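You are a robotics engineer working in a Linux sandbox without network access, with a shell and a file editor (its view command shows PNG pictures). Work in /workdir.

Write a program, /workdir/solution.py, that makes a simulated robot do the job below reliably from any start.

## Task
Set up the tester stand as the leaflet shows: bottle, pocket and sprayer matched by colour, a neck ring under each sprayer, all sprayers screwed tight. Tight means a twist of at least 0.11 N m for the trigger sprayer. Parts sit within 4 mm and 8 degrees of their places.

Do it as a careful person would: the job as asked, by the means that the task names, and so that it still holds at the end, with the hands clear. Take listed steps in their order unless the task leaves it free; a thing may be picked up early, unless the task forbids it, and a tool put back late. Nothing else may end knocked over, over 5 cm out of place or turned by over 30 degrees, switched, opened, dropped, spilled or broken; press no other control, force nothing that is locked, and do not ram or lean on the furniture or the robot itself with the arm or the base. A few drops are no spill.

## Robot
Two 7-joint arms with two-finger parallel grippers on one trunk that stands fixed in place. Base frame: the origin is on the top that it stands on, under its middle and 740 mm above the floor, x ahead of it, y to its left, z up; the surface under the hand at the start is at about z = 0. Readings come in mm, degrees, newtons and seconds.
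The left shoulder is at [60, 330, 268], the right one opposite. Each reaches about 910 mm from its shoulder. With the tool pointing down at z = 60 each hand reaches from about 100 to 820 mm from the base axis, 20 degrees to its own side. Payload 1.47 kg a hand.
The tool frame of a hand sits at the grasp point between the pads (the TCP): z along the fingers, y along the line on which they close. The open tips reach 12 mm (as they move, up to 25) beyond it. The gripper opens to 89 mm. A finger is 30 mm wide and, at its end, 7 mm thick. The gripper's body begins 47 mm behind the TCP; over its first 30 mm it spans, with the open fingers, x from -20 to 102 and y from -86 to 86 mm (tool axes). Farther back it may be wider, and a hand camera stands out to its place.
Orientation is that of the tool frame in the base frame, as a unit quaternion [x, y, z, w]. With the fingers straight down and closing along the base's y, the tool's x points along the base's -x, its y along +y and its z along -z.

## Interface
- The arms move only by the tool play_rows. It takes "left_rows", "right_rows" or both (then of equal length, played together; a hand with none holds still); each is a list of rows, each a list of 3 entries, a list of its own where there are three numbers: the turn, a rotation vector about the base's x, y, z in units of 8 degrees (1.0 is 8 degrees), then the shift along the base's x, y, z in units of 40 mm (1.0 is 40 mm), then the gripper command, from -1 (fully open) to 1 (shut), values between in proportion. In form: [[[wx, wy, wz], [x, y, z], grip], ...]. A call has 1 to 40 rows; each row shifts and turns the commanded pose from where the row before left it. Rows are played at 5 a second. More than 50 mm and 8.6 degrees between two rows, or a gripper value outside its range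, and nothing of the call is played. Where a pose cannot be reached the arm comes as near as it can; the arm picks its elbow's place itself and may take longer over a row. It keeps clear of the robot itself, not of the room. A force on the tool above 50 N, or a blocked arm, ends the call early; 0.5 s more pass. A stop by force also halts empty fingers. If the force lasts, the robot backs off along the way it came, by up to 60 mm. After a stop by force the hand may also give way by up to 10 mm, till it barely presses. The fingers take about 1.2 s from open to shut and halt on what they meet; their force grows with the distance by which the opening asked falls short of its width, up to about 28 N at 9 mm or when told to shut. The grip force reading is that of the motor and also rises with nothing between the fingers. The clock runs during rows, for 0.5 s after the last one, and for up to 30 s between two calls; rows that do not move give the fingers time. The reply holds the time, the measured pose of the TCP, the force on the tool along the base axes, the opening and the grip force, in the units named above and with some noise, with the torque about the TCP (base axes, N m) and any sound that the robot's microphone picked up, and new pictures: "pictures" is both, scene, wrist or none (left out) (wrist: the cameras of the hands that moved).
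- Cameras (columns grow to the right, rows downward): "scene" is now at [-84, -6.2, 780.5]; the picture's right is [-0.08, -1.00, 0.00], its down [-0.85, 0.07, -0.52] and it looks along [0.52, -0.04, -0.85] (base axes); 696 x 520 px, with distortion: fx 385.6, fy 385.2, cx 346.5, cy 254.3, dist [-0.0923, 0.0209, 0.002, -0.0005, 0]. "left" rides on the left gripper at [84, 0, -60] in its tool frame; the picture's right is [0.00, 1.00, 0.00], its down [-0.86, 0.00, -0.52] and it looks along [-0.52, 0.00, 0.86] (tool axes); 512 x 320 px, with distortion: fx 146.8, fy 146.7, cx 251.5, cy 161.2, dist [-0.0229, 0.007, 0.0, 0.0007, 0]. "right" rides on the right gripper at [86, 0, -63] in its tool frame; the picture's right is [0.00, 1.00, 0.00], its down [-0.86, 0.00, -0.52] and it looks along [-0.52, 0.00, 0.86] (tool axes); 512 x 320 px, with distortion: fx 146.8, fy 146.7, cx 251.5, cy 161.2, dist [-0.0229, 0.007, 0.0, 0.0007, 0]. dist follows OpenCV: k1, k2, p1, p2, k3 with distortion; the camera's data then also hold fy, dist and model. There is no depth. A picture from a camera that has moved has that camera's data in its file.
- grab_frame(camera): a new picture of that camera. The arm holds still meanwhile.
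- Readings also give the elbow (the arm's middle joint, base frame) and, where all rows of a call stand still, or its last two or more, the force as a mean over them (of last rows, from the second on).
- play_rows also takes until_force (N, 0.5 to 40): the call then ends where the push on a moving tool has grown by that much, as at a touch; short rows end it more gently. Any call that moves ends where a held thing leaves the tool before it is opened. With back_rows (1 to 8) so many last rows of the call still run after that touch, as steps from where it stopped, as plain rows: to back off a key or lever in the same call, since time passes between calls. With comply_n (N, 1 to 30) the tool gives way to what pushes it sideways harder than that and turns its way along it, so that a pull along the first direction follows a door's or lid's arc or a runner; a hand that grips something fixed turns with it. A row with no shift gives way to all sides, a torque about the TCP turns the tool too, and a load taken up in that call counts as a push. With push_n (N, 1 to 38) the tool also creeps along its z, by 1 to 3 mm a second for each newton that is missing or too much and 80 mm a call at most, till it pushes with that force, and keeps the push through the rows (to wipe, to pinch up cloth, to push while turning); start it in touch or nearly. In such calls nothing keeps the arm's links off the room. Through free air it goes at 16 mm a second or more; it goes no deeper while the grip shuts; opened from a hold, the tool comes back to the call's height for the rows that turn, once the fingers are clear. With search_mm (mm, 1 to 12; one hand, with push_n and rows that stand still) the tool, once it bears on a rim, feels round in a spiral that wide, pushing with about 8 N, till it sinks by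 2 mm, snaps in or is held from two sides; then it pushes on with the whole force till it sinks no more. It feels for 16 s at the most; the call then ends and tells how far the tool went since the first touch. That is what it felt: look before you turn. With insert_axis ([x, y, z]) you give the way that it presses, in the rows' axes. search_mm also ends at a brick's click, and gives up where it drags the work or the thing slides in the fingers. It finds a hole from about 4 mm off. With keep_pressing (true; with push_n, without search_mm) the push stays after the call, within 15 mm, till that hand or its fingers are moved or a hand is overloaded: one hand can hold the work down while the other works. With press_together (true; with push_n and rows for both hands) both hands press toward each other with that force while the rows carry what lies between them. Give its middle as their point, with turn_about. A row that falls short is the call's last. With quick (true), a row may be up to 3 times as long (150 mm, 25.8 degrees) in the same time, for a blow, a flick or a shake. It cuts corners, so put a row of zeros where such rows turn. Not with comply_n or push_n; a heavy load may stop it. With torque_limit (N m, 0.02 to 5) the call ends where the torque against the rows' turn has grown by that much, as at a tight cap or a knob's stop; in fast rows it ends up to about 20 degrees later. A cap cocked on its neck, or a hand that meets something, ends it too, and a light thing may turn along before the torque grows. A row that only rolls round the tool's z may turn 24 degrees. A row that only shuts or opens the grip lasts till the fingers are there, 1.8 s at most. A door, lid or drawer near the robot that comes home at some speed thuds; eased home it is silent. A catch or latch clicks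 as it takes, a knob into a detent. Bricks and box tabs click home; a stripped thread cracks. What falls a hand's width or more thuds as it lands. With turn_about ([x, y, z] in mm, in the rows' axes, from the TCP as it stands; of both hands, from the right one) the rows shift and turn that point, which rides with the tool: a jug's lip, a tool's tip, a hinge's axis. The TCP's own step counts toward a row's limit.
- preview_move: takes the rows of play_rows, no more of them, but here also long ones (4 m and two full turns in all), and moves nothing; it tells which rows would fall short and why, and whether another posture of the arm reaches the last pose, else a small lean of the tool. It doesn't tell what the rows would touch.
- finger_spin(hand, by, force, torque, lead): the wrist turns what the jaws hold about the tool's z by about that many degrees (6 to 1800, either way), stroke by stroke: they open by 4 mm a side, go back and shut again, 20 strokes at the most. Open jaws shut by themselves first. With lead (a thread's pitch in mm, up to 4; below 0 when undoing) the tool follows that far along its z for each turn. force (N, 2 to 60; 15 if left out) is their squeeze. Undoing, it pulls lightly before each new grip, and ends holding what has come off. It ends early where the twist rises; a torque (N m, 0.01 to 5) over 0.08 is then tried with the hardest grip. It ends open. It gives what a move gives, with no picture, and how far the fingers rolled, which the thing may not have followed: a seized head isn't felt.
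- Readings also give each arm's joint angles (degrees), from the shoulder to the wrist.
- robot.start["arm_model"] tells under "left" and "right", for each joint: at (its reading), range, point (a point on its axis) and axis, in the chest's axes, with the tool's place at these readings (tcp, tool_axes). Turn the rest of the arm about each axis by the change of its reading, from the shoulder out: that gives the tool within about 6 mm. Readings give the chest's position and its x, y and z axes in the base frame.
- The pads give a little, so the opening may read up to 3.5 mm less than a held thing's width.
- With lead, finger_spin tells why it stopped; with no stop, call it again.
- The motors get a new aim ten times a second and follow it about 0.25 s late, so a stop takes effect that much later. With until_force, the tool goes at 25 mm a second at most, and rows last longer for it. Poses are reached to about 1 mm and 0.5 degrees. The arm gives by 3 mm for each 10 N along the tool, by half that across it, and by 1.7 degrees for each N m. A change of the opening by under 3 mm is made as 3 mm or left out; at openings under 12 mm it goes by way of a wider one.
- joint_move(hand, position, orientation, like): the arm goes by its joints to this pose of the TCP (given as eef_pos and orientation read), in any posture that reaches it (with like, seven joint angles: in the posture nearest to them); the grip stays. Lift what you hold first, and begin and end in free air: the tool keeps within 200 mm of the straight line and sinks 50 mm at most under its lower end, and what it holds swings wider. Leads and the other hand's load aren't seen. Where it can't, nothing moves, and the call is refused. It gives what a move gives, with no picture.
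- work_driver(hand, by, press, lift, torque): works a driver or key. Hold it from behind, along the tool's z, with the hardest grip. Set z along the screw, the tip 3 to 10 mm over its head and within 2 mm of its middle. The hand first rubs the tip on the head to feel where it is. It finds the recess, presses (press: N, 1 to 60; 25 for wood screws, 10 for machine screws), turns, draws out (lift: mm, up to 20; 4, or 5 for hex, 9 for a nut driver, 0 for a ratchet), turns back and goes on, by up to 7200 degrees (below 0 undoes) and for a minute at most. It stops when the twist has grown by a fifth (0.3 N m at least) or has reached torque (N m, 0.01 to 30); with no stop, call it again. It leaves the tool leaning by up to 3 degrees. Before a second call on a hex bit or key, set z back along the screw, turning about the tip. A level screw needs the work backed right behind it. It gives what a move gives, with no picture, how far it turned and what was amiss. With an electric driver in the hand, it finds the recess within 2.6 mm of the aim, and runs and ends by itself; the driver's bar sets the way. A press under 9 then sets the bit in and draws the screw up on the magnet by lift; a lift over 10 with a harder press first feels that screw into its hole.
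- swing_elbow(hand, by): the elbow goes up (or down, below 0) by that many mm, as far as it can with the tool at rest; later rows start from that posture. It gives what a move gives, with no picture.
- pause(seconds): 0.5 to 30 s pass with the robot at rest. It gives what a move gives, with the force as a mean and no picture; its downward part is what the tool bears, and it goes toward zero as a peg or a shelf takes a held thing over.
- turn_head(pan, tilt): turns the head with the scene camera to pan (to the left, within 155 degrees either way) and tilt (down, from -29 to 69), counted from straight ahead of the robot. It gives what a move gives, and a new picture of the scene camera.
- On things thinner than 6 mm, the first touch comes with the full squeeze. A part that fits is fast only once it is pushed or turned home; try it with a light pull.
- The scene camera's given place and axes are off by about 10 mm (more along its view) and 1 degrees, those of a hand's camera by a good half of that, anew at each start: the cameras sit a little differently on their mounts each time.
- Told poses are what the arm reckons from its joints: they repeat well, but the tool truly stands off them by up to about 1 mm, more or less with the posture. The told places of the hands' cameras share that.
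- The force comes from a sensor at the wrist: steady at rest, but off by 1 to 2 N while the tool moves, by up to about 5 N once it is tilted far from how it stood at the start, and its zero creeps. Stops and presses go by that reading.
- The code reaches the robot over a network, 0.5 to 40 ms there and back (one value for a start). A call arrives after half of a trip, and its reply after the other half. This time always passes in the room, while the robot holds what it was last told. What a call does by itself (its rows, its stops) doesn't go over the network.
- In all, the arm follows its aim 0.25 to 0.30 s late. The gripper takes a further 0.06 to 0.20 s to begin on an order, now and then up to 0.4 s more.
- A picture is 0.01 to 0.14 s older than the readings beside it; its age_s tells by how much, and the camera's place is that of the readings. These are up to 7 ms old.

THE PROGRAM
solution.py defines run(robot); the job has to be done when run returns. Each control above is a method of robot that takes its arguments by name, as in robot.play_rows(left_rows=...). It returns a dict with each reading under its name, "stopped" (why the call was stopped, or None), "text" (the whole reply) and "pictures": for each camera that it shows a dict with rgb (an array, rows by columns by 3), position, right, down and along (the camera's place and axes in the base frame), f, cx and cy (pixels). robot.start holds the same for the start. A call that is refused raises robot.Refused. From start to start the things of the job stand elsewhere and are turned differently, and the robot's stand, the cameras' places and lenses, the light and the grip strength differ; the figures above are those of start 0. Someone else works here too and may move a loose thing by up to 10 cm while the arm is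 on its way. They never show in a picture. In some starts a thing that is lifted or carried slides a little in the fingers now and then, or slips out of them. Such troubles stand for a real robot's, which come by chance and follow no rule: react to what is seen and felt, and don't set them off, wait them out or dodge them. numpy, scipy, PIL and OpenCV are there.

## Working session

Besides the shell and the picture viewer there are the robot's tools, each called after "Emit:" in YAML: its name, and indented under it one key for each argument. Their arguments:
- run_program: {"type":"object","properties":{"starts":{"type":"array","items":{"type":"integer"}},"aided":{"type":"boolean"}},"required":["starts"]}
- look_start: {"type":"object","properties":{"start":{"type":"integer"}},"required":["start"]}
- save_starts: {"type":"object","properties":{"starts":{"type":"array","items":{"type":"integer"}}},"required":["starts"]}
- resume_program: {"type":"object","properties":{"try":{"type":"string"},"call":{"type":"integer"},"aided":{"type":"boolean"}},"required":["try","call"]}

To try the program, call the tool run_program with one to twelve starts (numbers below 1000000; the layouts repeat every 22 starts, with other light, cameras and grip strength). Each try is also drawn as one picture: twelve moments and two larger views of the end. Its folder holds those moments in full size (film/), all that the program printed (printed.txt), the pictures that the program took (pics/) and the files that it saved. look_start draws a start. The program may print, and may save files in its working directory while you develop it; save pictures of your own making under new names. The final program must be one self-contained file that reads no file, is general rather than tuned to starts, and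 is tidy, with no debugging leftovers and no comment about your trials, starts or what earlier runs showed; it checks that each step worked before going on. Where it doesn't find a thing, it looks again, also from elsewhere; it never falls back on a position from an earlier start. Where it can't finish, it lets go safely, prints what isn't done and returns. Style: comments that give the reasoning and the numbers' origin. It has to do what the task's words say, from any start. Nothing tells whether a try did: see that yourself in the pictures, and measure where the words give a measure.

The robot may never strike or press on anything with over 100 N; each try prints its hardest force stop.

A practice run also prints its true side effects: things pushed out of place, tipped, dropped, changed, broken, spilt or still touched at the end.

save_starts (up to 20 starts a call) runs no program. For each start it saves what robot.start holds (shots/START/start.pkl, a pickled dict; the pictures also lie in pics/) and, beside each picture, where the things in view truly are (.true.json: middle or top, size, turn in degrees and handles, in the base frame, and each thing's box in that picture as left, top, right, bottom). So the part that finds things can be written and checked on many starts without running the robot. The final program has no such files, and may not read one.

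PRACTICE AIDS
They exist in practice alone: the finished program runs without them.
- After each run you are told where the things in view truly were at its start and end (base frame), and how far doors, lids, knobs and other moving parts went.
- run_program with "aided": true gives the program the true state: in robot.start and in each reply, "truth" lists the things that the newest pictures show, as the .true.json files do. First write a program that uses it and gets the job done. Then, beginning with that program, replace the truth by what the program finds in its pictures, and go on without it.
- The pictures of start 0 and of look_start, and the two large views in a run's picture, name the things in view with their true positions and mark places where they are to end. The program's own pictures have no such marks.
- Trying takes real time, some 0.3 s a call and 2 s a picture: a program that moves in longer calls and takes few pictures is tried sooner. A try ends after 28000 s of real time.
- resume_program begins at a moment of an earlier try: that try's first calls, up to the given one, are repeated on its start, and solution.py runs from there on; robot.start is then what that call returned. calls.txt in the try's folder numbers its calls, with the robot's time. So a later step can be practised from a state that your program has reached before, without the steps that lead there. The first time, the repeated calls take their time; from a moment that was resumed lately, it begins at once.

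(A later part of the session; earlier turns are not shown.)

View /workdir/runs/003_start2/pics/000_scene.png

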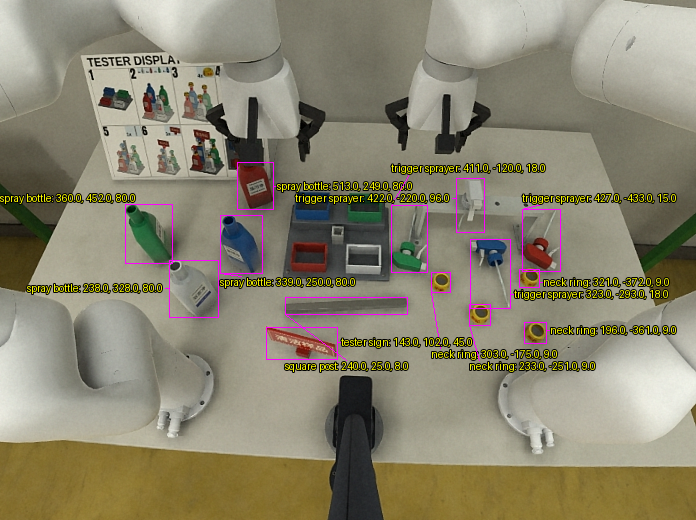

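```bash
cd /workdir; python3 -c "
import json,pickle
for s in range(22):
    T={}
    for c in ['scene','left','right']:
        for t in json.load(open(f'shots/{s}/pics/000_{c}.true.json'))['things']:
            T[(t['name'],tuple(t['centre']))]=t
    d=pickle.load(open(f'shots/{s}/start.pkl','rb'))
    print('==',s,d['left_eef_pos'],d['right_eef_pos'],d['chest position'],'scene',d['pictures']['scene']['position'],d['pictures']['scene']['f'],'L',d['pictures']['left']['f'],d['pictures']['right']['f'], d['pictures']['left']['rgb'].shape)
    for n in ['spray bottle','neck ring','square post','tester sign','trigger sprayer']:
        print('  ',n[-6:],' | '.join('%d,%d,%d y%d t%d'%(*t['centre'],t['yaw'],t['tilt']) for k,t in T.items() if k[0]==n))
    o=[t for k,t in T.items() if k[0] not in ['spray bottle','neck ring','square post','tester sign','trigger sprayer']]
    if o: print(o)
"
```

```text
== 0 [368.1, 135.2, 363.2] [369.9, -129.0, 372.7] [-0.1, 0.1, 267.8] scene [-84.   -6.2 780.5] 385.6 L 146.8 146.8 (320, 512, 3)
   bottle 362,150,80 y9 t0 | 381,350,80 y-119 t0 | 448,240,80 y-176 t0 | 228,248,80 y-109 t0
   k ring 199,-247,9 y-180 t0 | 317,-308,9 y-59 t0 | 277,-377,9 y-93 t0 | 337,-449,9 y16 t0
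   e post 258,-16,8 y-104 t90
   r sign 505,360,45 y-123 t0
   prayer 531,-331,18 y-164 t94 | 412,-192,17 y88 t90 | 422,-440,96 y-90 t0 | 422,-320,96 y-90 t0
== 1 [441.0, 139.4, 281.8] [375.6, -270.0, 376.0] [0.1, 0.1, 267.9] scene [-91.4  -1.8 773.5] 399.7 L 146.8 146.8 (320, 512, 3)
   bottle 309,147,80 y60 t0 | 357,445,80 y164 t0 | 420,136,80 y-134 t0 | 329,294,80 y-141 t0
   k ring 338,-225,9 y-7 t0 | 331,-306,9 y-151 t0 | 269,-378,9 y62 t0 | 299,-489,9 y43 t0
   e post 220,15,8 y-86 t90
   r sign 85,181,45 y49 t0
   prayer 354,-371,18 y-61 t94 | 442,-209,21 y148 t96 | 410,-527,18 y169 t94 | 506,-315,18 y-58 t94
[{'name': 'leaflet', 'centre': [677.0, 350.0, 133.0], 'size': [420.0, 193.0, 265.0], 'yaw': -92.0, 'tilt': 0, 'foot_top_z': [0.0, 265.0], 'box': [349, 165, 521, 277]}]
== 2 [364.0, 143.7, 322.8] [447.4, -118.7, 270.7] [0.1, 0.2, 268.1] scene [-85.2   2.7 779.1] 402.9 L 146.8 146.8 (320, 512, 3)
   bottle 339,250,80 y-114 t0 | 360,452,80 y-162 t0 | 513,249,80 y-63 t0 | 238,328,80 y-32 t0
   k ring 303,-175,9 y32 t0 | 233,-251,9 y99 t0 | 196,-361,9 y-167 t0 | 321,-372,9 y54 t0
   e post 240,25,8 y-91 t90
   r sign 143,102,45 y-102 t0
   prayer 323,-293,18 y5 t94 | 411,-120,18 y168 t94 | 427,-433,15 y-120 t90 | 422,-220,96 y-90 t0
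== 3 [430.7, 170.0, 268.6] [392.0, -247.3, 312.9] [-0.0, -0.1, 268.0] scene [-86.8 -10.9 778.3] 321.3 L 146.8 146.8 (320, 512, 3)
   bottle 302,161,80 y113 t0 | 415,324,80 y88 t0 | 443,159,80 y76 t0 | 286,277,80 y-68 t0
   k ring 338,-193,9 y-120 t0 | 247,-269,9 y94 t0 | 170,-417,9 y-95 t0 | 268,-458,9 y-64 t0
   e post 229,-108,8 y-81 t90
   r sign 196,289,45 y66 t0
   prayer 422,-380,96 y-90 t0 | 422,-260,96 y-90 t0 | 405,-477,18 y-130 t94 | 422,-320,96 y-90 t0
[{'name': 'leaflet', 'centre': [677.0, 302.0, 133.0], 'size': [420.0, 193.0, 265.0], 'yaw': -90.0, 'tilt': 0, 'foot_top_z': [0.0, 265.0], 'box': [337, 172, 523, 302]}]
== 4 [354.7, 548.7, 362.1] [463.1, 16.6, 345.6] [-0.1, 0.1, 268.0] scene [-91.9  26.1 777.2] 305.1 L 146.8 146.8 (320, 512, 3)
   bottle 312,524,80 y-54 t0 | 365,616,80 y-142 t0 | 402,441,80 y-54 t0 | 252,656,80 y143 t0
   k ring 181,90,9 y80 t0 | 292,-30,9 y-48 t0 | 133,-52,9 y107 t0 | 329,-309,9 y-174 t0
   e post 255,269,8 y-115 t90
   r sign 155,552,45 y-115 t0
   prayer 422,-80,96 y-90 t0 | 422,40,96 y-90 t0 | 443,-289,18 y162 t94 | 422,-20,96 y-90 t0
[{'name': 'leaflet', 'centre': [634.0, 677.0, 133.0], 'size': [420.0, 193.0, 265.0], 'yaw': -98.0, 'tilt': 0, 'foot_top_z': [0.0, 265.0], 'box': [374, 129, 519, 258]}]
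== 5 [388.4, 252.1, 277.6] [526.9, -86.1, 359.5] [-0.1, -0.0, 267.9] scene [-8.750e+01 -4.000e-01  7.769e+02] 351.0 L 146.8 146.8 (320, 512, 3)
   bottle 366,196,80 y152 t0 | 461,402,80 y-123 t0 | 502,245,80 y-62 t0 | 255,297,80 y-92 t0
   k ring 299,-146,9 y-78 t0 | 130,-89,9 y-105 t0 | 93,-234,9 y-24 t0 | 259,-317,9 y119 t0
   e post 230,52,8 y-107 t90
   r sign 233,406,45 y-162 t0
   prayer 409,-307,18 y127 t94 | 422,-160,96 y-90 t0 | 400,-443,18 y166 t94 | 422,-220,96 y-90 t0
[{'name': 'leaflet', 'centre': [670.0, 484.0, 133.0], 'size': [420.0, 193.0, 265.0], 'yaw': -88.0, 'tilt': 0, 'foot_top_z': [0.0, 265.0], 'box': [349, 127, 519, 249]}]
== 6 [521.1, 414.9, 272.9] [462.5, 17.3, 332.0] [0.0, 0.1, 268.0] scene [-91.4  14.3 774.8] 367.3 L 146.8 146.8 (320, 512, 3)
   bottle 276,282,80 y-28 t0 | 375,336,80 y-65 t0 | 369,446,80 y-104 t0
   k ring 232,-106,9 y157 t0 | 269,-183,9 y73 t0 | 192,-252,9 y-70 t0 | 178,-363,9 y-145 t0
   e post 167,114,8 y-118 t90
   r sign 183,430,45 y42 t0
   prayer 372,-230,96 y-90 t0 | 372,-110,96 y-90 t0 | 304,-357,18 y-42 t94 | 372,-170,96 y-90 t0
[{'name': 'leaflet', 'centre': [537.0, 550.0, 133.0], 'size': [420.0, 193.0, 265.0], 'yaw': -94.0, 'tilt': 0, 'foot_top_z': [0.0, 265.0], 'box': [350, 100, 518, 238]}]
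== 7 [353.1, 169.6, 403.1] [356.8, -161.2, 339.0] [-0.1, 0.0, 268.0] scene [-84.1  -4.6 780.2] 325.6 L 146.8 146.8 (320, 512, 3)
   bottle 273,175,80 y95 t0 | 509,337,80 y62 t0 | 519,103,80 y139 t0 | 402,183,80 y41 t0
   k ring 347,-247,9 y-93 t0 | 207,-244,9 y-62 t0 | 335,-392,9 y170 t0 | 153,-459,9 y49 t0
   e post 212,-72,8 y-82 t90
   r sign 409,396,45 y-122 t0
   prayer 422,-380,96 y-90 t0 | 452,-179,20 y-90 t91 | 422,-440,96 y-90 t0 | 422,-320,96 y-90 t0
== 8 [363.0, 145.0, 425.3] [357.9, -158.4, 392.3] [0.2, -0.3, 267.9] scene [-84.3  -1.4 779.9] 375.2 L 146.8 146.8 (320, 512, 3)
   bottle 346,128,80 y9 t0 | 399,348,80 y-175 t0 | 433,155,80 y-124 t0 | 326,214,80 y-104 t0
   k ring 330,-236,9 y9 t0 | 248,-284,9 y148 t0 | 263,-399,9 y-71 t0 | 327,-506,9 y-175 t0
   e post 236,-69,8 y-99 t90
   r sign 231,356,45 y-139 t0
   prayer 422,-380,96 y-90 t0 | 423,-184,18 y-52 t93 | 422,-440,96 y-90 t0 | 422,-320,96 y-90 t0
== 9 [390.1, 459.0, 328.4] [385.5, 67.2, 367.9] [-0.0, -0.2, 268.0] scene [-92.9  31.1 778.3] 391.6 L 146.8 146.8 (320, 512, 3)
   bottle 182,412,80 y139 t0 | 375,664,80 y123 t0 | 371,462,80 y63 t0 | 268,472,80 y-97 t0
   k ring 340,106,9 y67 t0 | 235,68,9 y-79 t0 | 267,-82,9 y157 t0 | 214,-163,9 y-52 t0
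   e post 268,269,8 y-93 t90
   r sign 152,573,45 y-3 t0
   prayer 507,-72,18 y-103 t94 | 422,40,96 y-90 t0 | 388,-209,18 y-15 t93 | 422,-20,96 y-90 t0
[{'name': 'leaflet', 'centre': [651.0, 572.0, 133.0], 'size': [420.0, 193.0, 265.0], 'yaw': -99.0, 'tilt': 0, 'foot_top_z': [0.0, 265.0], 'box': [322, 152, 521, 278]}]
== 10 [331.8, 207.9, 403.7] [317.4, -44.1, 397.4] [-0.0, 0.0, 268.3] scene [-92.6   7.4 772.9] 407.1 L 146.8 146.8 (320, 512, 3)
   bottle 316,246,80 y-102 t0 | 345,468,80 y-145 t0 | 419,267,80 y43 t0 | 449,360,80 y178 t0
   k ring 148,-102,9 y155 t0 | 132,-172,9 y86 t0 | 289,-201,9 y-170 t0 | 217,-312,9 y-66 t0
   e post 185,93,8 y-96 t90
   r sign 50,187,45 y28 t0
   prayer 372,-280,96 y-90 t0 | 557,84,18 y86 t94 | 372,-340,96 y-90 t0 | 372,-220,96 y-90 t0
== 11 [462.7, 11.7, 375.4] [80.8, -729.6, 288.9] [0.1, 0.0, 267.9] scene [-92.6  -7.1 772.8] 304.1 L 146.8 146.8 (320, 512, 3)
   bottle 209,53,80 y-132 t0 | 252,314,80 y-92 t0 | 314,91,80 y-62 t0 | 160,219,80 y-118 t0
   k ring 184,-300,9 y159 t0 | 208,-397,9 y-81 t0 | 228,-473,9 y104 t0 | 86,-455,9 y6 t0
   e post 104,-116,8 y-92 t90
   r sign 80,159,45 y74 t0
   prayer 322,-430,96 y-90 t0 | 415,-279,15 y-53 t90 | 409,-554,18 y-153 t94 | 435,-364,18 y-124 t94
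== 12 [442.3, 498.7, 317.2] [453.9, 90.6, 290.3] [-0.2, 0.0, 268.0] scene [-96.   32.4 776.2] 372.3 L 146.8 146.8 (320, 512, 3)
   bottle 450,720,80 y-26 t0 | 480,453,80 y-33 t0 | 263,477,80 y-172 t0
   k ring 316,60,9 y159 t0 | 241,-54,9 y146 t0 | 323,-121,9 y-129 t0 | 104,-164,9 y72 t0
   e post 249,170,8 y-99 t90
   r sign 107,651,45 y-1 t0
   prayer 422,-80,96 y-90 t0 | 422,40,96 y-90 t0 | 426,-183,18 y-41 t94 | 422,-20,96 y-90 t0
[{'name': 'leaflet', 'centre': [674.0, 662.0, 133.0], 'size': [420.0, 193.0, 265.0], 'yaw': -87.0, 'tilt': 0, 'foot_top_z': [0.0, 265.0], 'box': [353, 160, 525, 317]}]
== 13 [384.3, 74.4, 341.1] [308.1, -241.6, 408.9] [-0.2, -0.0, 268.0] scene [-87.9 -14.1 777.8] 296.5 L 146.8 146.8 (320, 512, 3)
   bottle 386,101,80 y-154 t0 | 491,324,80 y-44 t0 | 492,183,80 y-76 t0 | 306,243,80 y-140 t0
   k ring 179,-192,9 y87 t0 | 299,-310,9 y-142 t0 | 264,-406,9 y108 t0 | 391,-607,9 y93 t0
   e post 274,36,8 y-100 t90
   r sign 161,12,45 y107 t0
   prayer 422,-380,96 y-90 t0 | 422,-260,96 y-90 t0 | 422,-440,96 y-90 t0 | 422,-320,96 y-90 t0
== 14 [393.2, 506.3, 274.0] [388.1, 48.8, 345.4] [-0.1, 0.1, 268.1] scene [-88.9  12.6 776.6] 367.9 L 146.8 146.8 (320, 512, 3)
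   bottle 341,371,80 y-149 t0 | 386,590,80 y163 t0 | 515,331,80 y26 t0 | 353,491,80 y-93 t0
   k ring 195,-95,9 y103 t0 | 298,-141,9 y-168 t0 | 105,-169,9 y-67 t0 | 223,-256,9 y98 t0
   e post 210,183,8 y-56 t90
   r sign 225,447,45 y124 t0
   prayer 422,-180,96 y-90 t0 | 422,-60,96 y-90 t0 | 267,-347,18 y157 t94 | 422,-120,96 y-90 t0
[{'name': 'leaflet', 'centre': [676.0, 530.0, 133.0], 'size': [420.0, 193.0, 265.0], 'yaw': -93.0, 'tilt': 0, 'foot_top_z': [0.0, 265.0], 'box': [322, 165, 521, 284]}]
== 15 [316.2, 52.4, 373.9] [373.7, -273.4, 330.6] [0.1, -0.0, 268.1] scene [-90.2  -5.5 774.8] 320.1 L 146.8 146.8 (320, 512, 3)
   bottle 331,100,80 y133 t0 | 405,333,80 y173 t0 | 475,130,80 y15 t0 | 312,261,80 y-159 t0
   k ring 315,-278,9 y106 t0 | 232,-355,9 y-32 t0 | 302,-353,9 y-13 t0 | 313,-526,9 y-136 t0
   e post 164,-103,8 y-119 t90
   r sign 107,124,45 y45 t0
   prayer 372,-430,96 y-90 t0 | 464,-202,18 y-118 t94 | 404,-471,18 y-49 t94 | 454,-386,18 y125 t94
== 16 [336.5, 199.6, 353.4] [375.8, -110.1, 350.9] [-0.0, 0.0, 268.0] scene [-86.8  -2.2 777.6] 350.4 L 146.8 146.8 (320, 512, 3)
   bottle 352,191,80 y-171 t0 | 495,407,80 y-1 t0 | 466,319,80 y-130 t0 | 239,337,80 y-1 t0
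   k ring 334,-124,9 y127 t0 | 320,-236,9 y-75 t0 | 118,-236,9 y11 t0 | 304,-402,9 y-10 t0
   e post 249,150,8 y-103 t90
   r sign 454,470,45 y-179 t0
   prayer 422,-280,96 y-90 t0 | 422,-160,96 y-90 t0 | 409,-358,18 y-135 t94 | 422,-220,96 y-90 t0
== 17 [374.7, 548.6, 335.0] [390.6, 29.5, 290.6] [-0.1, -0.1, 268.1] scene [-93.8  36.1 779.6] 357.5 L 146.8 146.8 (320, 512, 3)
   bottle 375,456,80 y172 t0 | 476,635,80 y-47 t0 | 489,478,80 y173 t0 | 399,540,80 y-65 t0
   k ring 264,74,9 y-150 t0 | 125,-3,9 y-53 t0 | 326,-100,9 y-81 t0 | 221,-148,9 y-16 t0
   e post 216,261,8 y-79 t90
   r sign 103,580,45 y-179 t0
   prayer 403,-128,18 y26 t94 | 354,93,13 y-130 t84 | 540,-104,18 y-103 t94 | 422,-20,96 y-90 t0
[{'name': 'leaflet', 'centre': [659.0, 666.0, 133.0], 'size': [420.0, 193.0, 265.0], 'yaw': -90.0, 'tilt': 0, 'foot_top_z': [0.0, 265.0], 'box': [366, 170, 525, 314]}]
== 18 [380.1, 94.3, 326.8] [340.2, -194.1, 397.1] [0.1, 0.0, 267.9] scene [-90.    1.2 774.7] 341.9 L 146.8 146.8 (320, 512, 3)
   bottle 384,143,80 y-26 t0 | 324,435,80 y-62 t0 | 479,225,80 y136 t0 | 311,237,80 y123 t0
   k ring 226,-295,9 y173 t0 | 293,-369,9 y10 t0 | 176,-424,9 y-80 t0 | 304,-550,9 y-91 t0
   e post 224,-62,8 y-86 t90
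   r sign 82,202,45 y51 t0
   prayer 422,-380,96 y-90 t0 | 356,-199,17 y-95 t90 | 422,-440,96 y-90 t0 | 422,-320,96 y-90 t0
== 19 [423.8, 505.1, 355.4] [390.0, 33.2, 324.8] [-0.2, 0.0, 267.9] scene [-93.2  21.  774.7] 311.5 L 146.8 146.8 (320, 512, 3)
   bottle 202,363,80 y122 t0 | 365,513,80 y154 t0 | 348,335,80 y10 t0 | 393,418,80 y-68 t0
   k ring 221,-63,9 y174 t0 | 266,-175,9 y140 t0 | 111,-99,9 y-71 t0 | 141,-222,9 y-175 t0
   e post 169,80,8 y-96 t90
   r sign 
   prayer 372,-230,96 y-90 t0 | 390,-44,23 y-24 t97 | 334,-322,18 y-93 t94 | 372,-170,96 y-90 t0
[{'name': 'leaflet', 'centre': [587.0, 550.0, 133.0], 'size': [420.0, 193.0, 265.0], 'yaw': -89.0, 'tilt': 0, 'foot_top_z': [0.0, 265.0], 'box': [341, 147, 522, 294]}]
== 20 [325.7, 217.3, 375.9] [381.3, -89.6, 316.2] [-0.0, 0.0, 268.1] scene [-90.1   8.7 775.1] 368.1 L 146.8 146.8 (320, 512, 3)
   bottle 403,251,80 y62 t0 | 350,547,80 y48 t0 | 326,266,80 y-100 t0 | 310,386,80 y47 t0
   k ring 234,-126,9 y41 t0 | 253,-256,9 y77 t0 | 322,-137,9 y-58 t0 | 146,-267,9 y-51 t0
   e post 228,60,8 y-101 t90
   r sign 494,357,45 y-93 t0
   prayer 422,-280,96 y-90 t0 | 449,-116,18 y163 t94 | 415,-424,15 y-131 t90 | 422,-220,96 y-90 t0
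== 21 [386.0, 65.1, 338.1] [405.9, -223.7, 290.4] [-0.1, 0.0, 267.9] scene [-88.4  -3.5 776.1] 372.2 L 146.8 146.8 (320, 512, 3)
   bottle 370,149,80 y95 t0 | 395,398,80 y-40 t0 | 460,136,80 y-54 t0 | 452,251,80 y-120 t0
   k ring 332,-212,9 y-88 t0 | 271,-286,9 y166 t0 | 199,-333,9 y-160 t0 | 197,-457,9 y29 t0
   e post 236,-106,8 y-113 t90
   r sign 172,95,45 y16 t0
   prayer 422,-380,96 y-90 t0 | 467,-172,18 y-24 t94 | 502,-480,18 y-132 t94 | 508,-354,18 y9 t94
[{'name': 'leaflet', 'centre': [670.0, 237.0, 133.0], 'size': [420.0, 193.0, 265.0], 'yaw': -94.0, 'tilt': 0, 'foot_top_z': [0.0, 265.0], 'box': [330, 168, 525, 315]}]
```

```bash
cd /workdir; cat > dev/lib0.py <<'EOF'
import numpy as np, cv2, pickle, math
from scipy.spatial.transform import Rotation as Rot

def unit(v):
    v=np.asarray(v,float); return v/np.linalg.norm(v)
def Rz(d): return Rot.from_euler('z',d,degrees=True).as_matrix()
def Ry(d): return Rot.from_euler('y',d,degrees=True).as_matrix()
def Rx(d): return Rot.from_euler('x',d,degrees=True).as_matrix()
DOWN=np.diag([-1.,1.,-1.])
class Bot:
    def __init__(s,robot):
        s.r=robot; s.last=robot.start; s.grip={'left':-1.,'right':-1.}
        s.n=0; s.log=[]
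    def pose(s,h):
        return np.array(s.last[h+'_eef_pos'],float), Rot.from_quat(s.last[h+'_orientation']).as_matrix()
    def call(s,name,**k):
        r=getattr(s.r,name)(**k)
        if 'left_eef_pos' in r: s.last=r
        return r
    def show(s,h,tag=''):
        r=s.last
        print(tag,'t',r['time'],h,r[h+'_eef_pos'],r[h+'_orientation'],'F',r[h+'_ft_force'],'T',r[h+'_torque'],'w',r[h+'_grip_width'],r[h+'_grasp_force'],'q',r[h+'_joint angles'],'stop',r['stopped'])
    def rows(s,h,p,R=None,step=35.,astep=7.,start=None):
        p0,R0=start or s.pose(h)
        if R is None: R=R0
        d=np.asarray(p,float)-p0; w=Rot.from_matrix(R@R0.T).as_rotvec(degrees=True)
        n=max(1,math.ceil(max(np.linalg.norm(d)/step,np.linalg.norm(w)/astep)))
        return [[list(w/n/8),list(d/n/40),s.grip[h]] for _ in range(n)]
    def go(s,h,p,R=None,step=35.,astep=7.,**k):
        rows=s.rows(h,p,R,step,astep)
        while rows:
            r=s.call('play_rows',**{h+'_rows':rows[:40]},**k); rows=rows[40:]
            if r['stopped']: break
        return r
    def setgrip(s,h,g,n=2):
        s.grip[h]=float(g)
        return s.call('play_rows',**{h+'_rows':[[[0,0,0],[0,0,0],float(g)]]*n})
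    def snap(s,cam,tag=''):
        r=s.r.grab_frame(camera=cam)
        pic=r['pictures'][cam]
        pickle.dump(dict(pic=pic,last={k:v for k,v in s.last.items() if k!='pictures'},truth=r.get('truth')),open(f'snap{s.n:03d}_{cam}_{tag}.pkl','wb'))
        s.n+=1
        return pic
    def look(s,h,target,dist,az,el,**k):
        "camera looks at target from dist, along azimuth az, pitched down by el"
        R=Rz(az)@Ry(-(58.8-el))@DOWN
        along=R@np.array([-0.518,0,0.855])
        c=np.asarray(target,float)-dist*along
        return s.go(h,c-R@np.array([84,0,-60.]),R,**k)
EOF
cat > dev/e1.py <<'EOF'
def run(robot):
    b=Bot(robot)
    print(dir(robot))
    r=b.go('right',[300,-300,380]); print(r['text']); print(r.keys())
    b.show('right')
    r=b.go('left',[250,500,380]); b.show('left')
    r=b.call('turn_head',pan=25,tilt=45); print(r['text'])
    b.snap('scene')
    for y in (440,350,260):
      for z in (200,90):
        b.look('left',[640+(z-133)*0.4,y,z],230,0,50); b.show('left'); b.snap('left')
    b.go('left',[250,400,380],DOWN)
    b.look('right',[420,-60,30],260,0,75); b.show('right'); b.snap('right')
    b.look('right',[420,-60,30],220,0,45); b.show('right'); b.snap('right')
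    b.go('right',[300,-200,300],DOWN)
    b.look('right',[412,-192,17],190,0,80); b.show('right'); b.snap('right')
    b.go('right',[300,-380,300],DOWN)
    b.look('right',[422,-380,130],230,0,35); b.show('right'); b.snap('right')
    r=robot.preview_move(right_rows=b.rows('right',[900,-380,100],DOWN)); print(r)
EOF
cat dev/lib0.py dev/e1.py > solution.py
```

```text
(no output)
```

Emit:
run_program:
  starts: [0]
  aided: true

```text
start 0: the program ran to its end; ended at 32 s after 28 calls; force stops 1, the hardest at 50 N; side effects: none; picture: runs/004_start0/film.png
truly, at the start (base frame, mm): spray bottle middle [362.0, 150.0, 80.0], turned 9.0 degrees; neck ring middle [199.0, -247.0, 9.0], turned -180.0 degrees; spray bottle middle [381.0, 350.0, 80.0], turned -119.0 degrees; neck ring middle [317.0, -308.0, 9.0], turned -59.0 degrees; spray bottle middle [448.0, 240.0, 80.0], turned -176.0 degrees; neck ring middle [277.0, -377.0, 9.0], turned -93.0 degrees; spray bottle middle [228.0, 248.0, 80.0], turned -109.0 degrees; neck ring middle [337.0, -449.0, 9.0], turned 16.0 degrees; square post middle [258.0, -16.0, 8.0], turned -104.0 degrees; tester sign middle [505.0, 360.0, 45.0], turned -123.0 degrees; trigger sprayer middle [531.0, -331.0, 18.0], turned -164.0 degrees; trigger sprayer middle [412.0, -192.0, 17.0], turned 88.0 degrees; trigger sprayer middle [422.0, -440.0, 96.0], turned -90.0 degrees; trigger sprayer middle [422.0, -320.0, 96.0], turned -90.0 degrees
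truly, at the end (base frame, mm): spray bottle middle [362.0, 150.0, 80.0], turned 9.0 degrees; neck ring middle [199.0, -247.0, 9.0], turned -180.0 degrees; spray bottle middle [381.0, 350.0, 80.0], turned -119.0 degrees; neck ring middle [317.0, -308.0, 9.0], turned -59.0 degrees; spray bottle middle [448.0, 240.0, 80.0], turned -176.0 degrees; neck ring middle [277.0, -377.0, 9.0], turned -93.0 degrees; spray bottle middle [228.0, 248.0, 80.0], turned -109.0 degrees; neck ring middle [337.0, -449.0, 9.0], turned 16.0 degrees; square post middle [258.0, -16.0, 8.0], turned -104.0 degrees; tester sign middle [505.0, 360.0, 45.0], turned -123.0 degrees; trigger sprayer middle [531.0, -331.0, 18.0], turned -164.0 degrees; trigger sprayer middle [412.0, -192.0, 17.0], turned 88.0 degrees; trigger sprayer middle [422.0, -440.0, 96.0], turned -90.0 degrees; trigger sprayer middle [422.0, -320.0, 96.0], turned -90.0 degrees
] F [0.0, 0.3, 0.4] T [-0.05, 0.01, -0.02] w 88.8 0.0 q [33.8, -78.5, -36.0, 163.6, -45.3, 70.9, -154.0] stop None
{'stopped': None, 'text': 'right hand would fall short: row 14, 15, 16, 17 (row 14: joint 7 at its end (1 is at the shoulder); short by 6.0 mm and 0.0 degrees; no clear posture reaches the last pose from here)', 'right hand would fall short': 'row 14, 15, 16, 17 (row 14: joint 7 at its end (1 is at the shoulder); short by 6.0 mm and 0.0 degrees; no clear posture reaches the last pose from here)', 'truth': [{'name': 'spray bottle', 'centre': [362.0, 150.0, 80.0], 'size': [64.0, 44.0, 160.0], 'yaw': 9.0, 'tilt': 0, 'foot_top_z': [0.0, 160.0]}, {'name': 'neck ring', 'centre': [199.0, -247.0, 9.0], 'size': [41.0, 39.0, 18.0], 'yaw': -180.0, 'tilt': 0, 'foot_top_z': [0.0, 18.0]}, {'name': 'spray bottle', 'centre': [381.0, 350.0, 80.0], 'size': [64.0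, 44.0, 160.0], 'yaw': -119.0, 'tilt': 0, 'foot_top_z': [0.0, 160.0]}, {'name': 'neck ring', 'centre': [317.0, -308.0, 9.0], 'size': [41.0, 39.0, 18.0], 'yaw': -59.0, 'tilt': 0, 'foot_top_z': [0.0, 18.0]}, {'name': 'spray bottle', 'centre': [448.0, 240.0, 80.0], 'size': [64.0, 44.0, 160.0], 'yaw': -176.0, 'tilt': 0, 'foot_top_z': [0.0, 160.0]}, {'name': 'neck ring', 'centre': [277.0, -377.0, 9.0], 'size': [41.0, 39.0, 18.0], 'yaw': -93.0, 'tilt': 0, 'foot_top_z': [0.0, 18.0]}, {'name': 'spray bottle', 'centre': [228.0, 248.0, 80.0], 'size': [64.0, 44.0, 160.0], 'yaw': -109.0, 'tilt': 0, 'foot_top_z': [0.0, 160.0]}, {'name': 'neck ring', 'centre': [337.0, -449.0, 9.0], 'size': [41.0, 39.0, 18.0], 'yaw': 16.0, 'tilt': 0, 'foot_top_z': [0.0, 18.0]}, {'name': 'square post', 'centre': [258.0, -16.0, 8.0], 'size': [16.0, 16.0, 250.0], 'yaw': -104.0, 'tilt': 90, 'foot_top_z': [0.0, 16.0]}, {'name': 'tester sign', 'centre': [505.0, 360.0, 45.0], 'size': [130.0, 25.0, 89.0], 'yaw': -123.0, 'tilt': 0, 'foot_top_z': [0.0, 89.0]}, {'name': 'trigger sprayer', 'centre': [531.0, -331.0, 18.0], 'size': [31.0, 78.0, 163.0], 'yaw': -164.0, 'tilt': 94, 'foot_top_z': [-2.0, 39.0]}, {'name': 'trigger sprayer', 'centre': [412.0, -192.0, 17.0], 'size': [31.0, 78.0, 163.0], 'yaw': 88.0, 'tilt': 90, 'foot_top_z': [1.0, 33.0]}, {'name': 'trigger sprayer', 'centre': [422.0, -440.0, 96.0], 'size': [31.0, 78.0, 163.0], 'yaw': -90.0, 'tilt': 0, 'foot_top_z': [14.0, 177.0]}, {'name': 'trigger sprayer', 'centre': [422.0, -320.0, 96.0], 'size': [31.0, 78.0, 163.0], 'yaw': -90.0, 'tilt': 0, 'foot_top_z': [14.0, 177.0]}], 'pictures': {}}
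```

```bash
cd /workdir; ls runs/004_start0 runs/004_start0/*/; cut -c1-400 runs/004_start0/printed.txt; cat runs/004_start0/calls.txt | cut -c1-200
```

```text
runs/004_start0:
calls.txt
film
film.png
pics
printed.txt
snap000_scene_.pkl
snap001_left_.pkl
snap002_left_.pkl
snap003_left_.pkl
snap004_left_.pkl
snap005_left_.pkl
snap006_left_.pkl
snap007_right_.pkl
snap008_right_.pkl
snap009_right_.pkl
snap010_right_.pkl
solution.py

runs/004_start0/film/:
00_0s.png
01_5s.png
02_5s.png
03_7s.png
04_7s.png
05_13s.png
06_13s.png
07_20s.png
08_26s.png
09_32s.png
10_32s.png
11_32s.png

runs/004_start0/pics/:
000_left.json
000_left.png
000_right.json
000_right.png
000_scene.json
000_scene.png
004_scene.json
004_scene.png
005_scene.json
005_scene.png
007_left.json
007_left.png
009_left.json
009_left.png
012_left.json
012_left.png
014_left.json
014_left.png
016_left.json
016_left.png
018_left.json
018_left.png
022_right.json
022_right.png
024_right.json
024_right.png
028_right.json
028_right.png
032_right.json
032_right.png
['Refused', '__class__', '__delattr__', '__dict__', '__dir__', '__doc__', '__eq__', '__firstlineno__', '__format__', '__ge__', '__getattr__', '__getattribute__', '__getstate__', '__gt__', '__hash__', '__init__', '__init_subclass__', '__le__', '__lt__', '__module__', '__ne__', '__new__', '__reduce__', '__reduce_ex__', '__repr__', '__setattr__', '__sizeof__', '__static_attributes__', '__str__', '__s
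time: 1.8
left_eef_pos: [368.1, 135.2, 363.2]
left_orientation: [0.0, 1.0, 0.0, 0.0]
left_ft_force: [0.1, -0.1, 0.0]
left_torque: [0.01, 0.01, 0.01]
left_grip_width: 88.8
left_grasp_force: 0.1
left_joint angles: [63.4, -24.2, -24.0, 116.0, -9.6, 86.4, -138.1]
left_elbow: [44.9, 407.9, 555.0]
right_eef_pos: [299.6, -300.4, 379.9]
right_orientation: [0.0, 1.0, 0.002, 0.001]
right_ft_force: [0.4, 0.1, 0.0]
right_torque: [-0.02, 0.07, 0.0]
right_grip_width: 88.8
right_grasp_force: 0.0
right_joint angles: [49.1, -50.6, -22.0, 127.6, -17.0, 100.3, -148.4]
right_elbow: [-53.0, -491.1, 492.3]
right joints allow a turn about the tool's z of: [360.0, -110.0]
chest position: [-0.1, 0.1, 267.8]
chest axes: [[1.0, 0.0, 0.0], [0.0, 1.0, 0.0], [0.0, 0.0, 1.0]]
head pan, tilt: [-4.6, 58.5]
dict_keys(['stopped', 'text', 'time', 'left_eef_pos', 'left_orientation', 'left_ft_force', 'left_torque', 'left_grip_width', 'left_grasp_force', 'left_joint angles', 'left_elbow', 'right_eef_pos', 'right_orientation', 'right_ft_force', 'right_torque', 'right_grip_width', 'right_grasp_force', 'right_joint angles', 'right_elbow', "right joints allow a turn about the tool's z of", 'chest position', '
 t 1.8 right [299.6, -300.4, 379.9] [0.0, 1.0, 0.002, 0.001] F [0.4, 0.1, 0.0] T [-0.02, 0.07, 0.0] w 88.8 0.0 q [49.1, -50.6, -22.0, 127.6, -17.0, 100.3, -148.4] stop None
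 t 5.3 left [251.2, 499.9, 379.3] [0.0, 1.0, 0.0, 0.0] F [0.3, 0.1, 0.2] T [0.0, 0.05, -0.01] w 88.8 0.1 q [53.4, -74.1, -33.5, 121.5, -39.1, 122.8, -160.5] stop None
time: 6.7
left_eef_pos: [251.1, 499.9, 379.4]
left_orientation: [0.0, 1.0, 0.0, 0.0]
left_ft_force: [0.2, 0.0, 0.5]
left_torque: [0.0, 0.03, -0.01]
left_grip_width: 88.8
left_grasp_force: 0.1
left_joint angles: [53.4, -74.2, -33.5, 121.5, -39.1, 122.8, -160.5]
left_elbow: [-78.0, 564.0, 390.1]
right_eef_pos: [300.0, -299.9, 380.1]
right_orientation: [0.0, 1.0, 0.0, 0.0]
right_ft_force: [0.4, 0.2, 0.1]
right_torque: [-0.03, 0.05, 0.0]
right_grip_width: 88.8
right_grasp_force: 0.0
right_joint angles: [49.2, -50.4, -21.9, 127.4, -17.0, 100.3, -148.4]
right_elbow: [-52.0, -490.0, 491.9]
chest position: [-0.1, 0.1, 267.8]
chest axes: [[1.0, 0.0, 0.0], [0.0, 1.0, 0.0], [0.0, 0.0, 1.0]]
head pan, tilt: [25.1, 45.0]
 t 10.2 left [610.0, 440.7, 330.0] [0.0, 0.997, 0.002, 0.077] F [0.0, 0.1, 0.1] T [-0.01, 0.0, 0.0] w 88.8 0.2 q [106.7, -52.6, -78.6, 87.6, -55.8, 92.3, -158.6] stop None
 t 11.6 left [567.1, 439.6, 219.8] [-0.002, 0.997, -0.002, 0.078] F [0.1, 0.4, -0.3] T [-0.06, 0.01, -0.01] w 88.8 0.0 q [93.6, -60.2, -79.1, 111.4, -62.4, 80.2, -152.0] stop None
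 t 13.1 left [611.3, 351.4, 329.6] [0.0, 0.997, 0.0, 0.075] F [0.3, 0.2, 0.1] T [-0.01, 0.03, -0.01] w 88.8 0.0 q [113.4, -49.3, -79.5, 90.2, -53.2, 90.4, -149.8] stop None
 t 14.5 left [567.1, 349.5, 219.8] [0.001, 0.997, 0.0, 0.077] F [0.1, 0.2, 0.1] T [-0.02, 0.03, -0.01] w 88.8 0.0 q [101.1, -56.0, -79.2, 114.2, -60.2, 77.9, -142.3] stop None
 t 16.0 left [611.3, 260.9, 329.9] [0.0, 0.997, 0.0, 0.076] F [0.1, 0.4, 0.3] T [-0.04, 0.01, -0.02] w 88.8 0.0 q [123.9, -46.8, -82.0, 89.2, -52.1, 89.6, -141.4] stop None
 t 17.4 left [566.8, 259.1, 219.7] [0.001, 0.997, 0.0, 0.077] F [-0.1, -0.1, -0.1] T [0.01, -0.01, -0.01] w 88.8 0.0 q [112.2, -52.5, -81.1, 113.4, -58.8, 76.5, -132.9] stop None
 t 22.7 right [417.8, -59.7, 199.8] [0.0, 0.99, -0.001, -0.142] F [-0.1, 0.4, 0.0] T [-0.05, -0.03, 0.02] w 88.8 0.0 q [60.3, 9.4, -29.3, 110.1, 13.1, 76.4, -154.0] stop None
 t 24.2 right [360.0, -60.3, 147.6] [-0.001, 0.993, 0.003, 0.121] F [0.0, 0.7, 0.1] T [-0.1, 0.0, -0.03] w 88.8 0.1 q [63.4, -12.5, -18.1, 146.8, -22.7, 37.2, -117.5] stop None
 t 28.2 right [422.2, -194.6, 137.8] [0.002, 0.985, -0.008, -0.17] F [0.6, -0.3, 4.2] T [-0.26, 0.01, 0.01] w 88.8 0.4 q [67.8, 9.1, -51.7, 123.8, 12.1, 70.4, -170.6] stop stopped in row 7 (right hand): the force on the tool passed its limit at 50 N (the readings are from after the stop); the commanded pose is now the measured one
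 t 31.8 right [334.2, -379.1, 242.1] [0.001, 0.98, -0.002, 0.2] F [0.0, 0.3, 0.4] T [-0.05, 0.01, -0.02] w 88.8 0.0 q [33.8, -78.5, -36.0, 163.6, -45.3, 70.9, -154.0] stop None
{'stopped': None, 'text': 'right hand would fall short: row 14, 15, 16, 17 (row 14: joint 7 at its end (1 is at the shoulder); short by 6.0 mm and 0.0 degrees; no clear posture reaches the last pose from here)', 'right hand would fall short': 'row 14, 15, 16, 17 (row 14: joint 7 at its end (1 is at the shoulder); short by 6.0 mm and 0.0 degrees; no clear posture reaches the last pose from here)', 
1 1.8 s play_rows
2 5.3 s play_rows
3 6.7 s turn_head
4 6.7 s grab_frame
5 10.2 s play_rows
6 10.2 s grab_frame
7 11.6 s play_rows
8 11.6 s grab_frame
9 13.1 s play_rows
10 13.1 s grab_frame
11 14.5 s play_rows
12 14.5 s grab_frame
13 16.0 s play_rows
14 16.1 s grab_frame
15 17.4 s play_rows
16 17.4 s grab_frame
17 20.1 s play_rows
18 22.7 s play_rows
19 22.7 s grab_frame
20 24.2 s play_rows
21 24.2 s grab_frame
22 26.2 s play_rows
23 28.2 s play_rows
24 28.3 s grab_frame
25 30.4 s play_rows
26 31.8 s play_rows
27 31.8 s grab_frame
28 31.8 s preview_move
```

View /workdir/runs/004_start0/film.png

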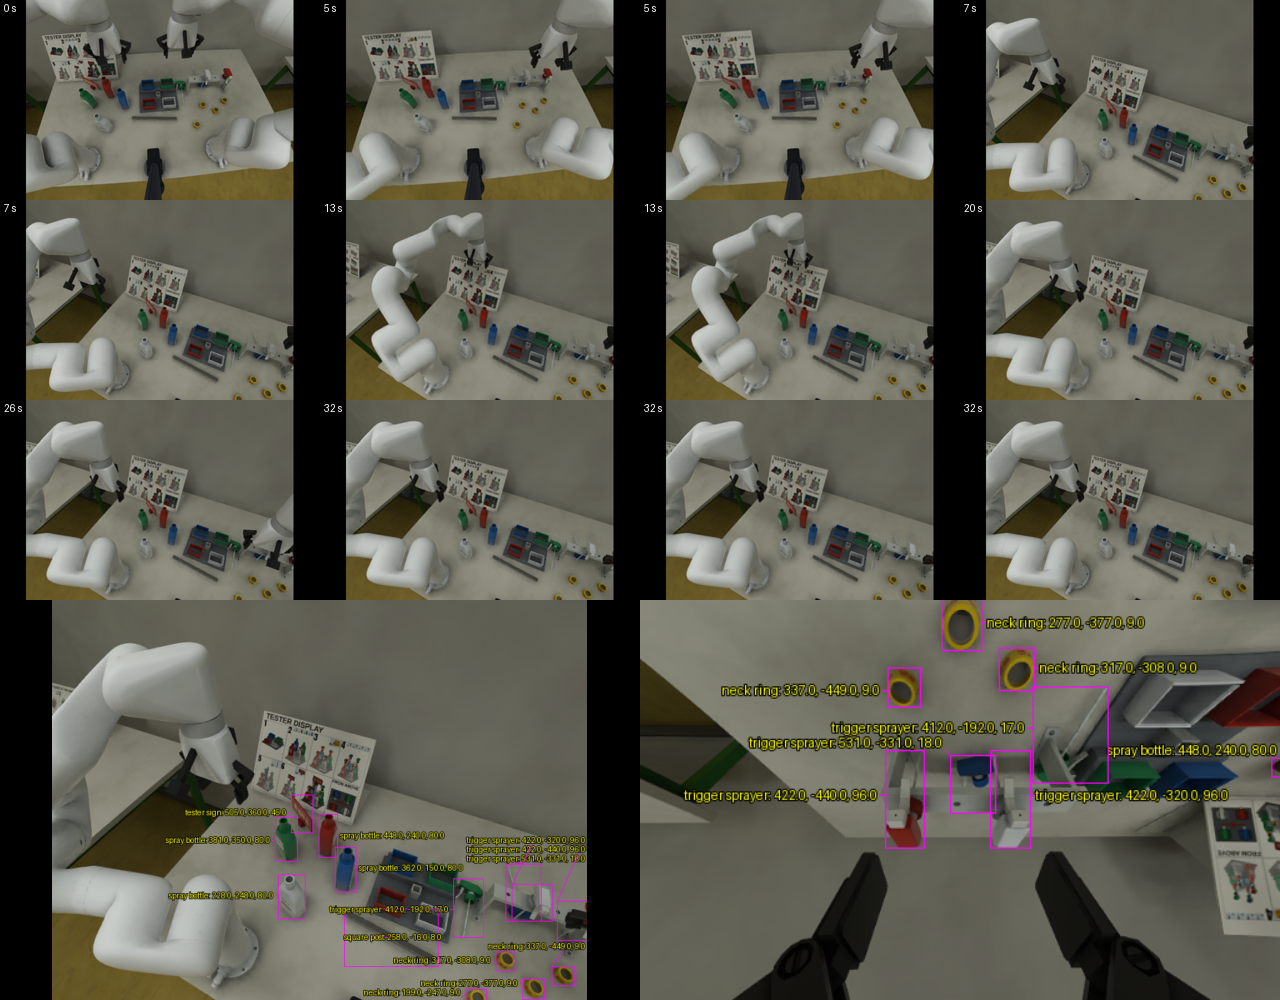

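```bash
cd /workdir; cat > dev/show.py <<'EOF'
import sys,pickle,cv2,numpy as np,glob
# usage: show.py out scale cols crop(x0,y0,x1,y1|-) rot files...
out,sc,cols,crop,rot=sys.argv[1],float(sys.argv[2]),int(sys.argv[3]),sys.argv[4],int(sys.argv[5])
ims=[]
for f in sys.argv[6:]:
    if f.endswith('.pkl'): im=pickle.load(open(f,'rb'))['pic']['rgb'][:,:,::-1]
    else: im=cv2.imread(f)
    if crop!='-':
        x0,y0,x1,y1=map(int,crop.split(',')); im=im[y0:y1,x0:x1]
    if rot: im=im[::-1,::-1]
    g=np.clip(230/np.percentile(im,99.5),1,2.5)
    im=cv2.resize(np.clip(im*g,0,255).astype(np.uint8),None,fx=sc,fy=sc,interpolation=cv2.INTER_CUBIC)
    cv2.putText(im,f.split('/')[-1][:24],(3,14),0,0.45,(0,255,255),1)
    ims.append(im)
H=max(i.shape[0] for i in ims);W=max(i.shape[1] for i in ims)
ims=[cv2.copyMakeBorder(i,0,H-i.shape[0],0,W-i.shape[1],0) for i in ims]
while len(ims)%cols: ims.append(np.zeros_like(ims[0]))
cv2.imwrite(out,np.vstack([np.hstack(ims[i:i+cols]) for i in range(0,len(ims),cols)]))
EOF
python3 dev/show.py v/a.png 1.7 2 30,0,480,260 1 runs/004_start0/snap00[1-6]*; python3 dev/show.py v/b.png 1.7 2 30,0,480,280 1 runs/004_start0/snap00[7-9]* runs/004_start0/snap010*
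```

```text
(no output)
```

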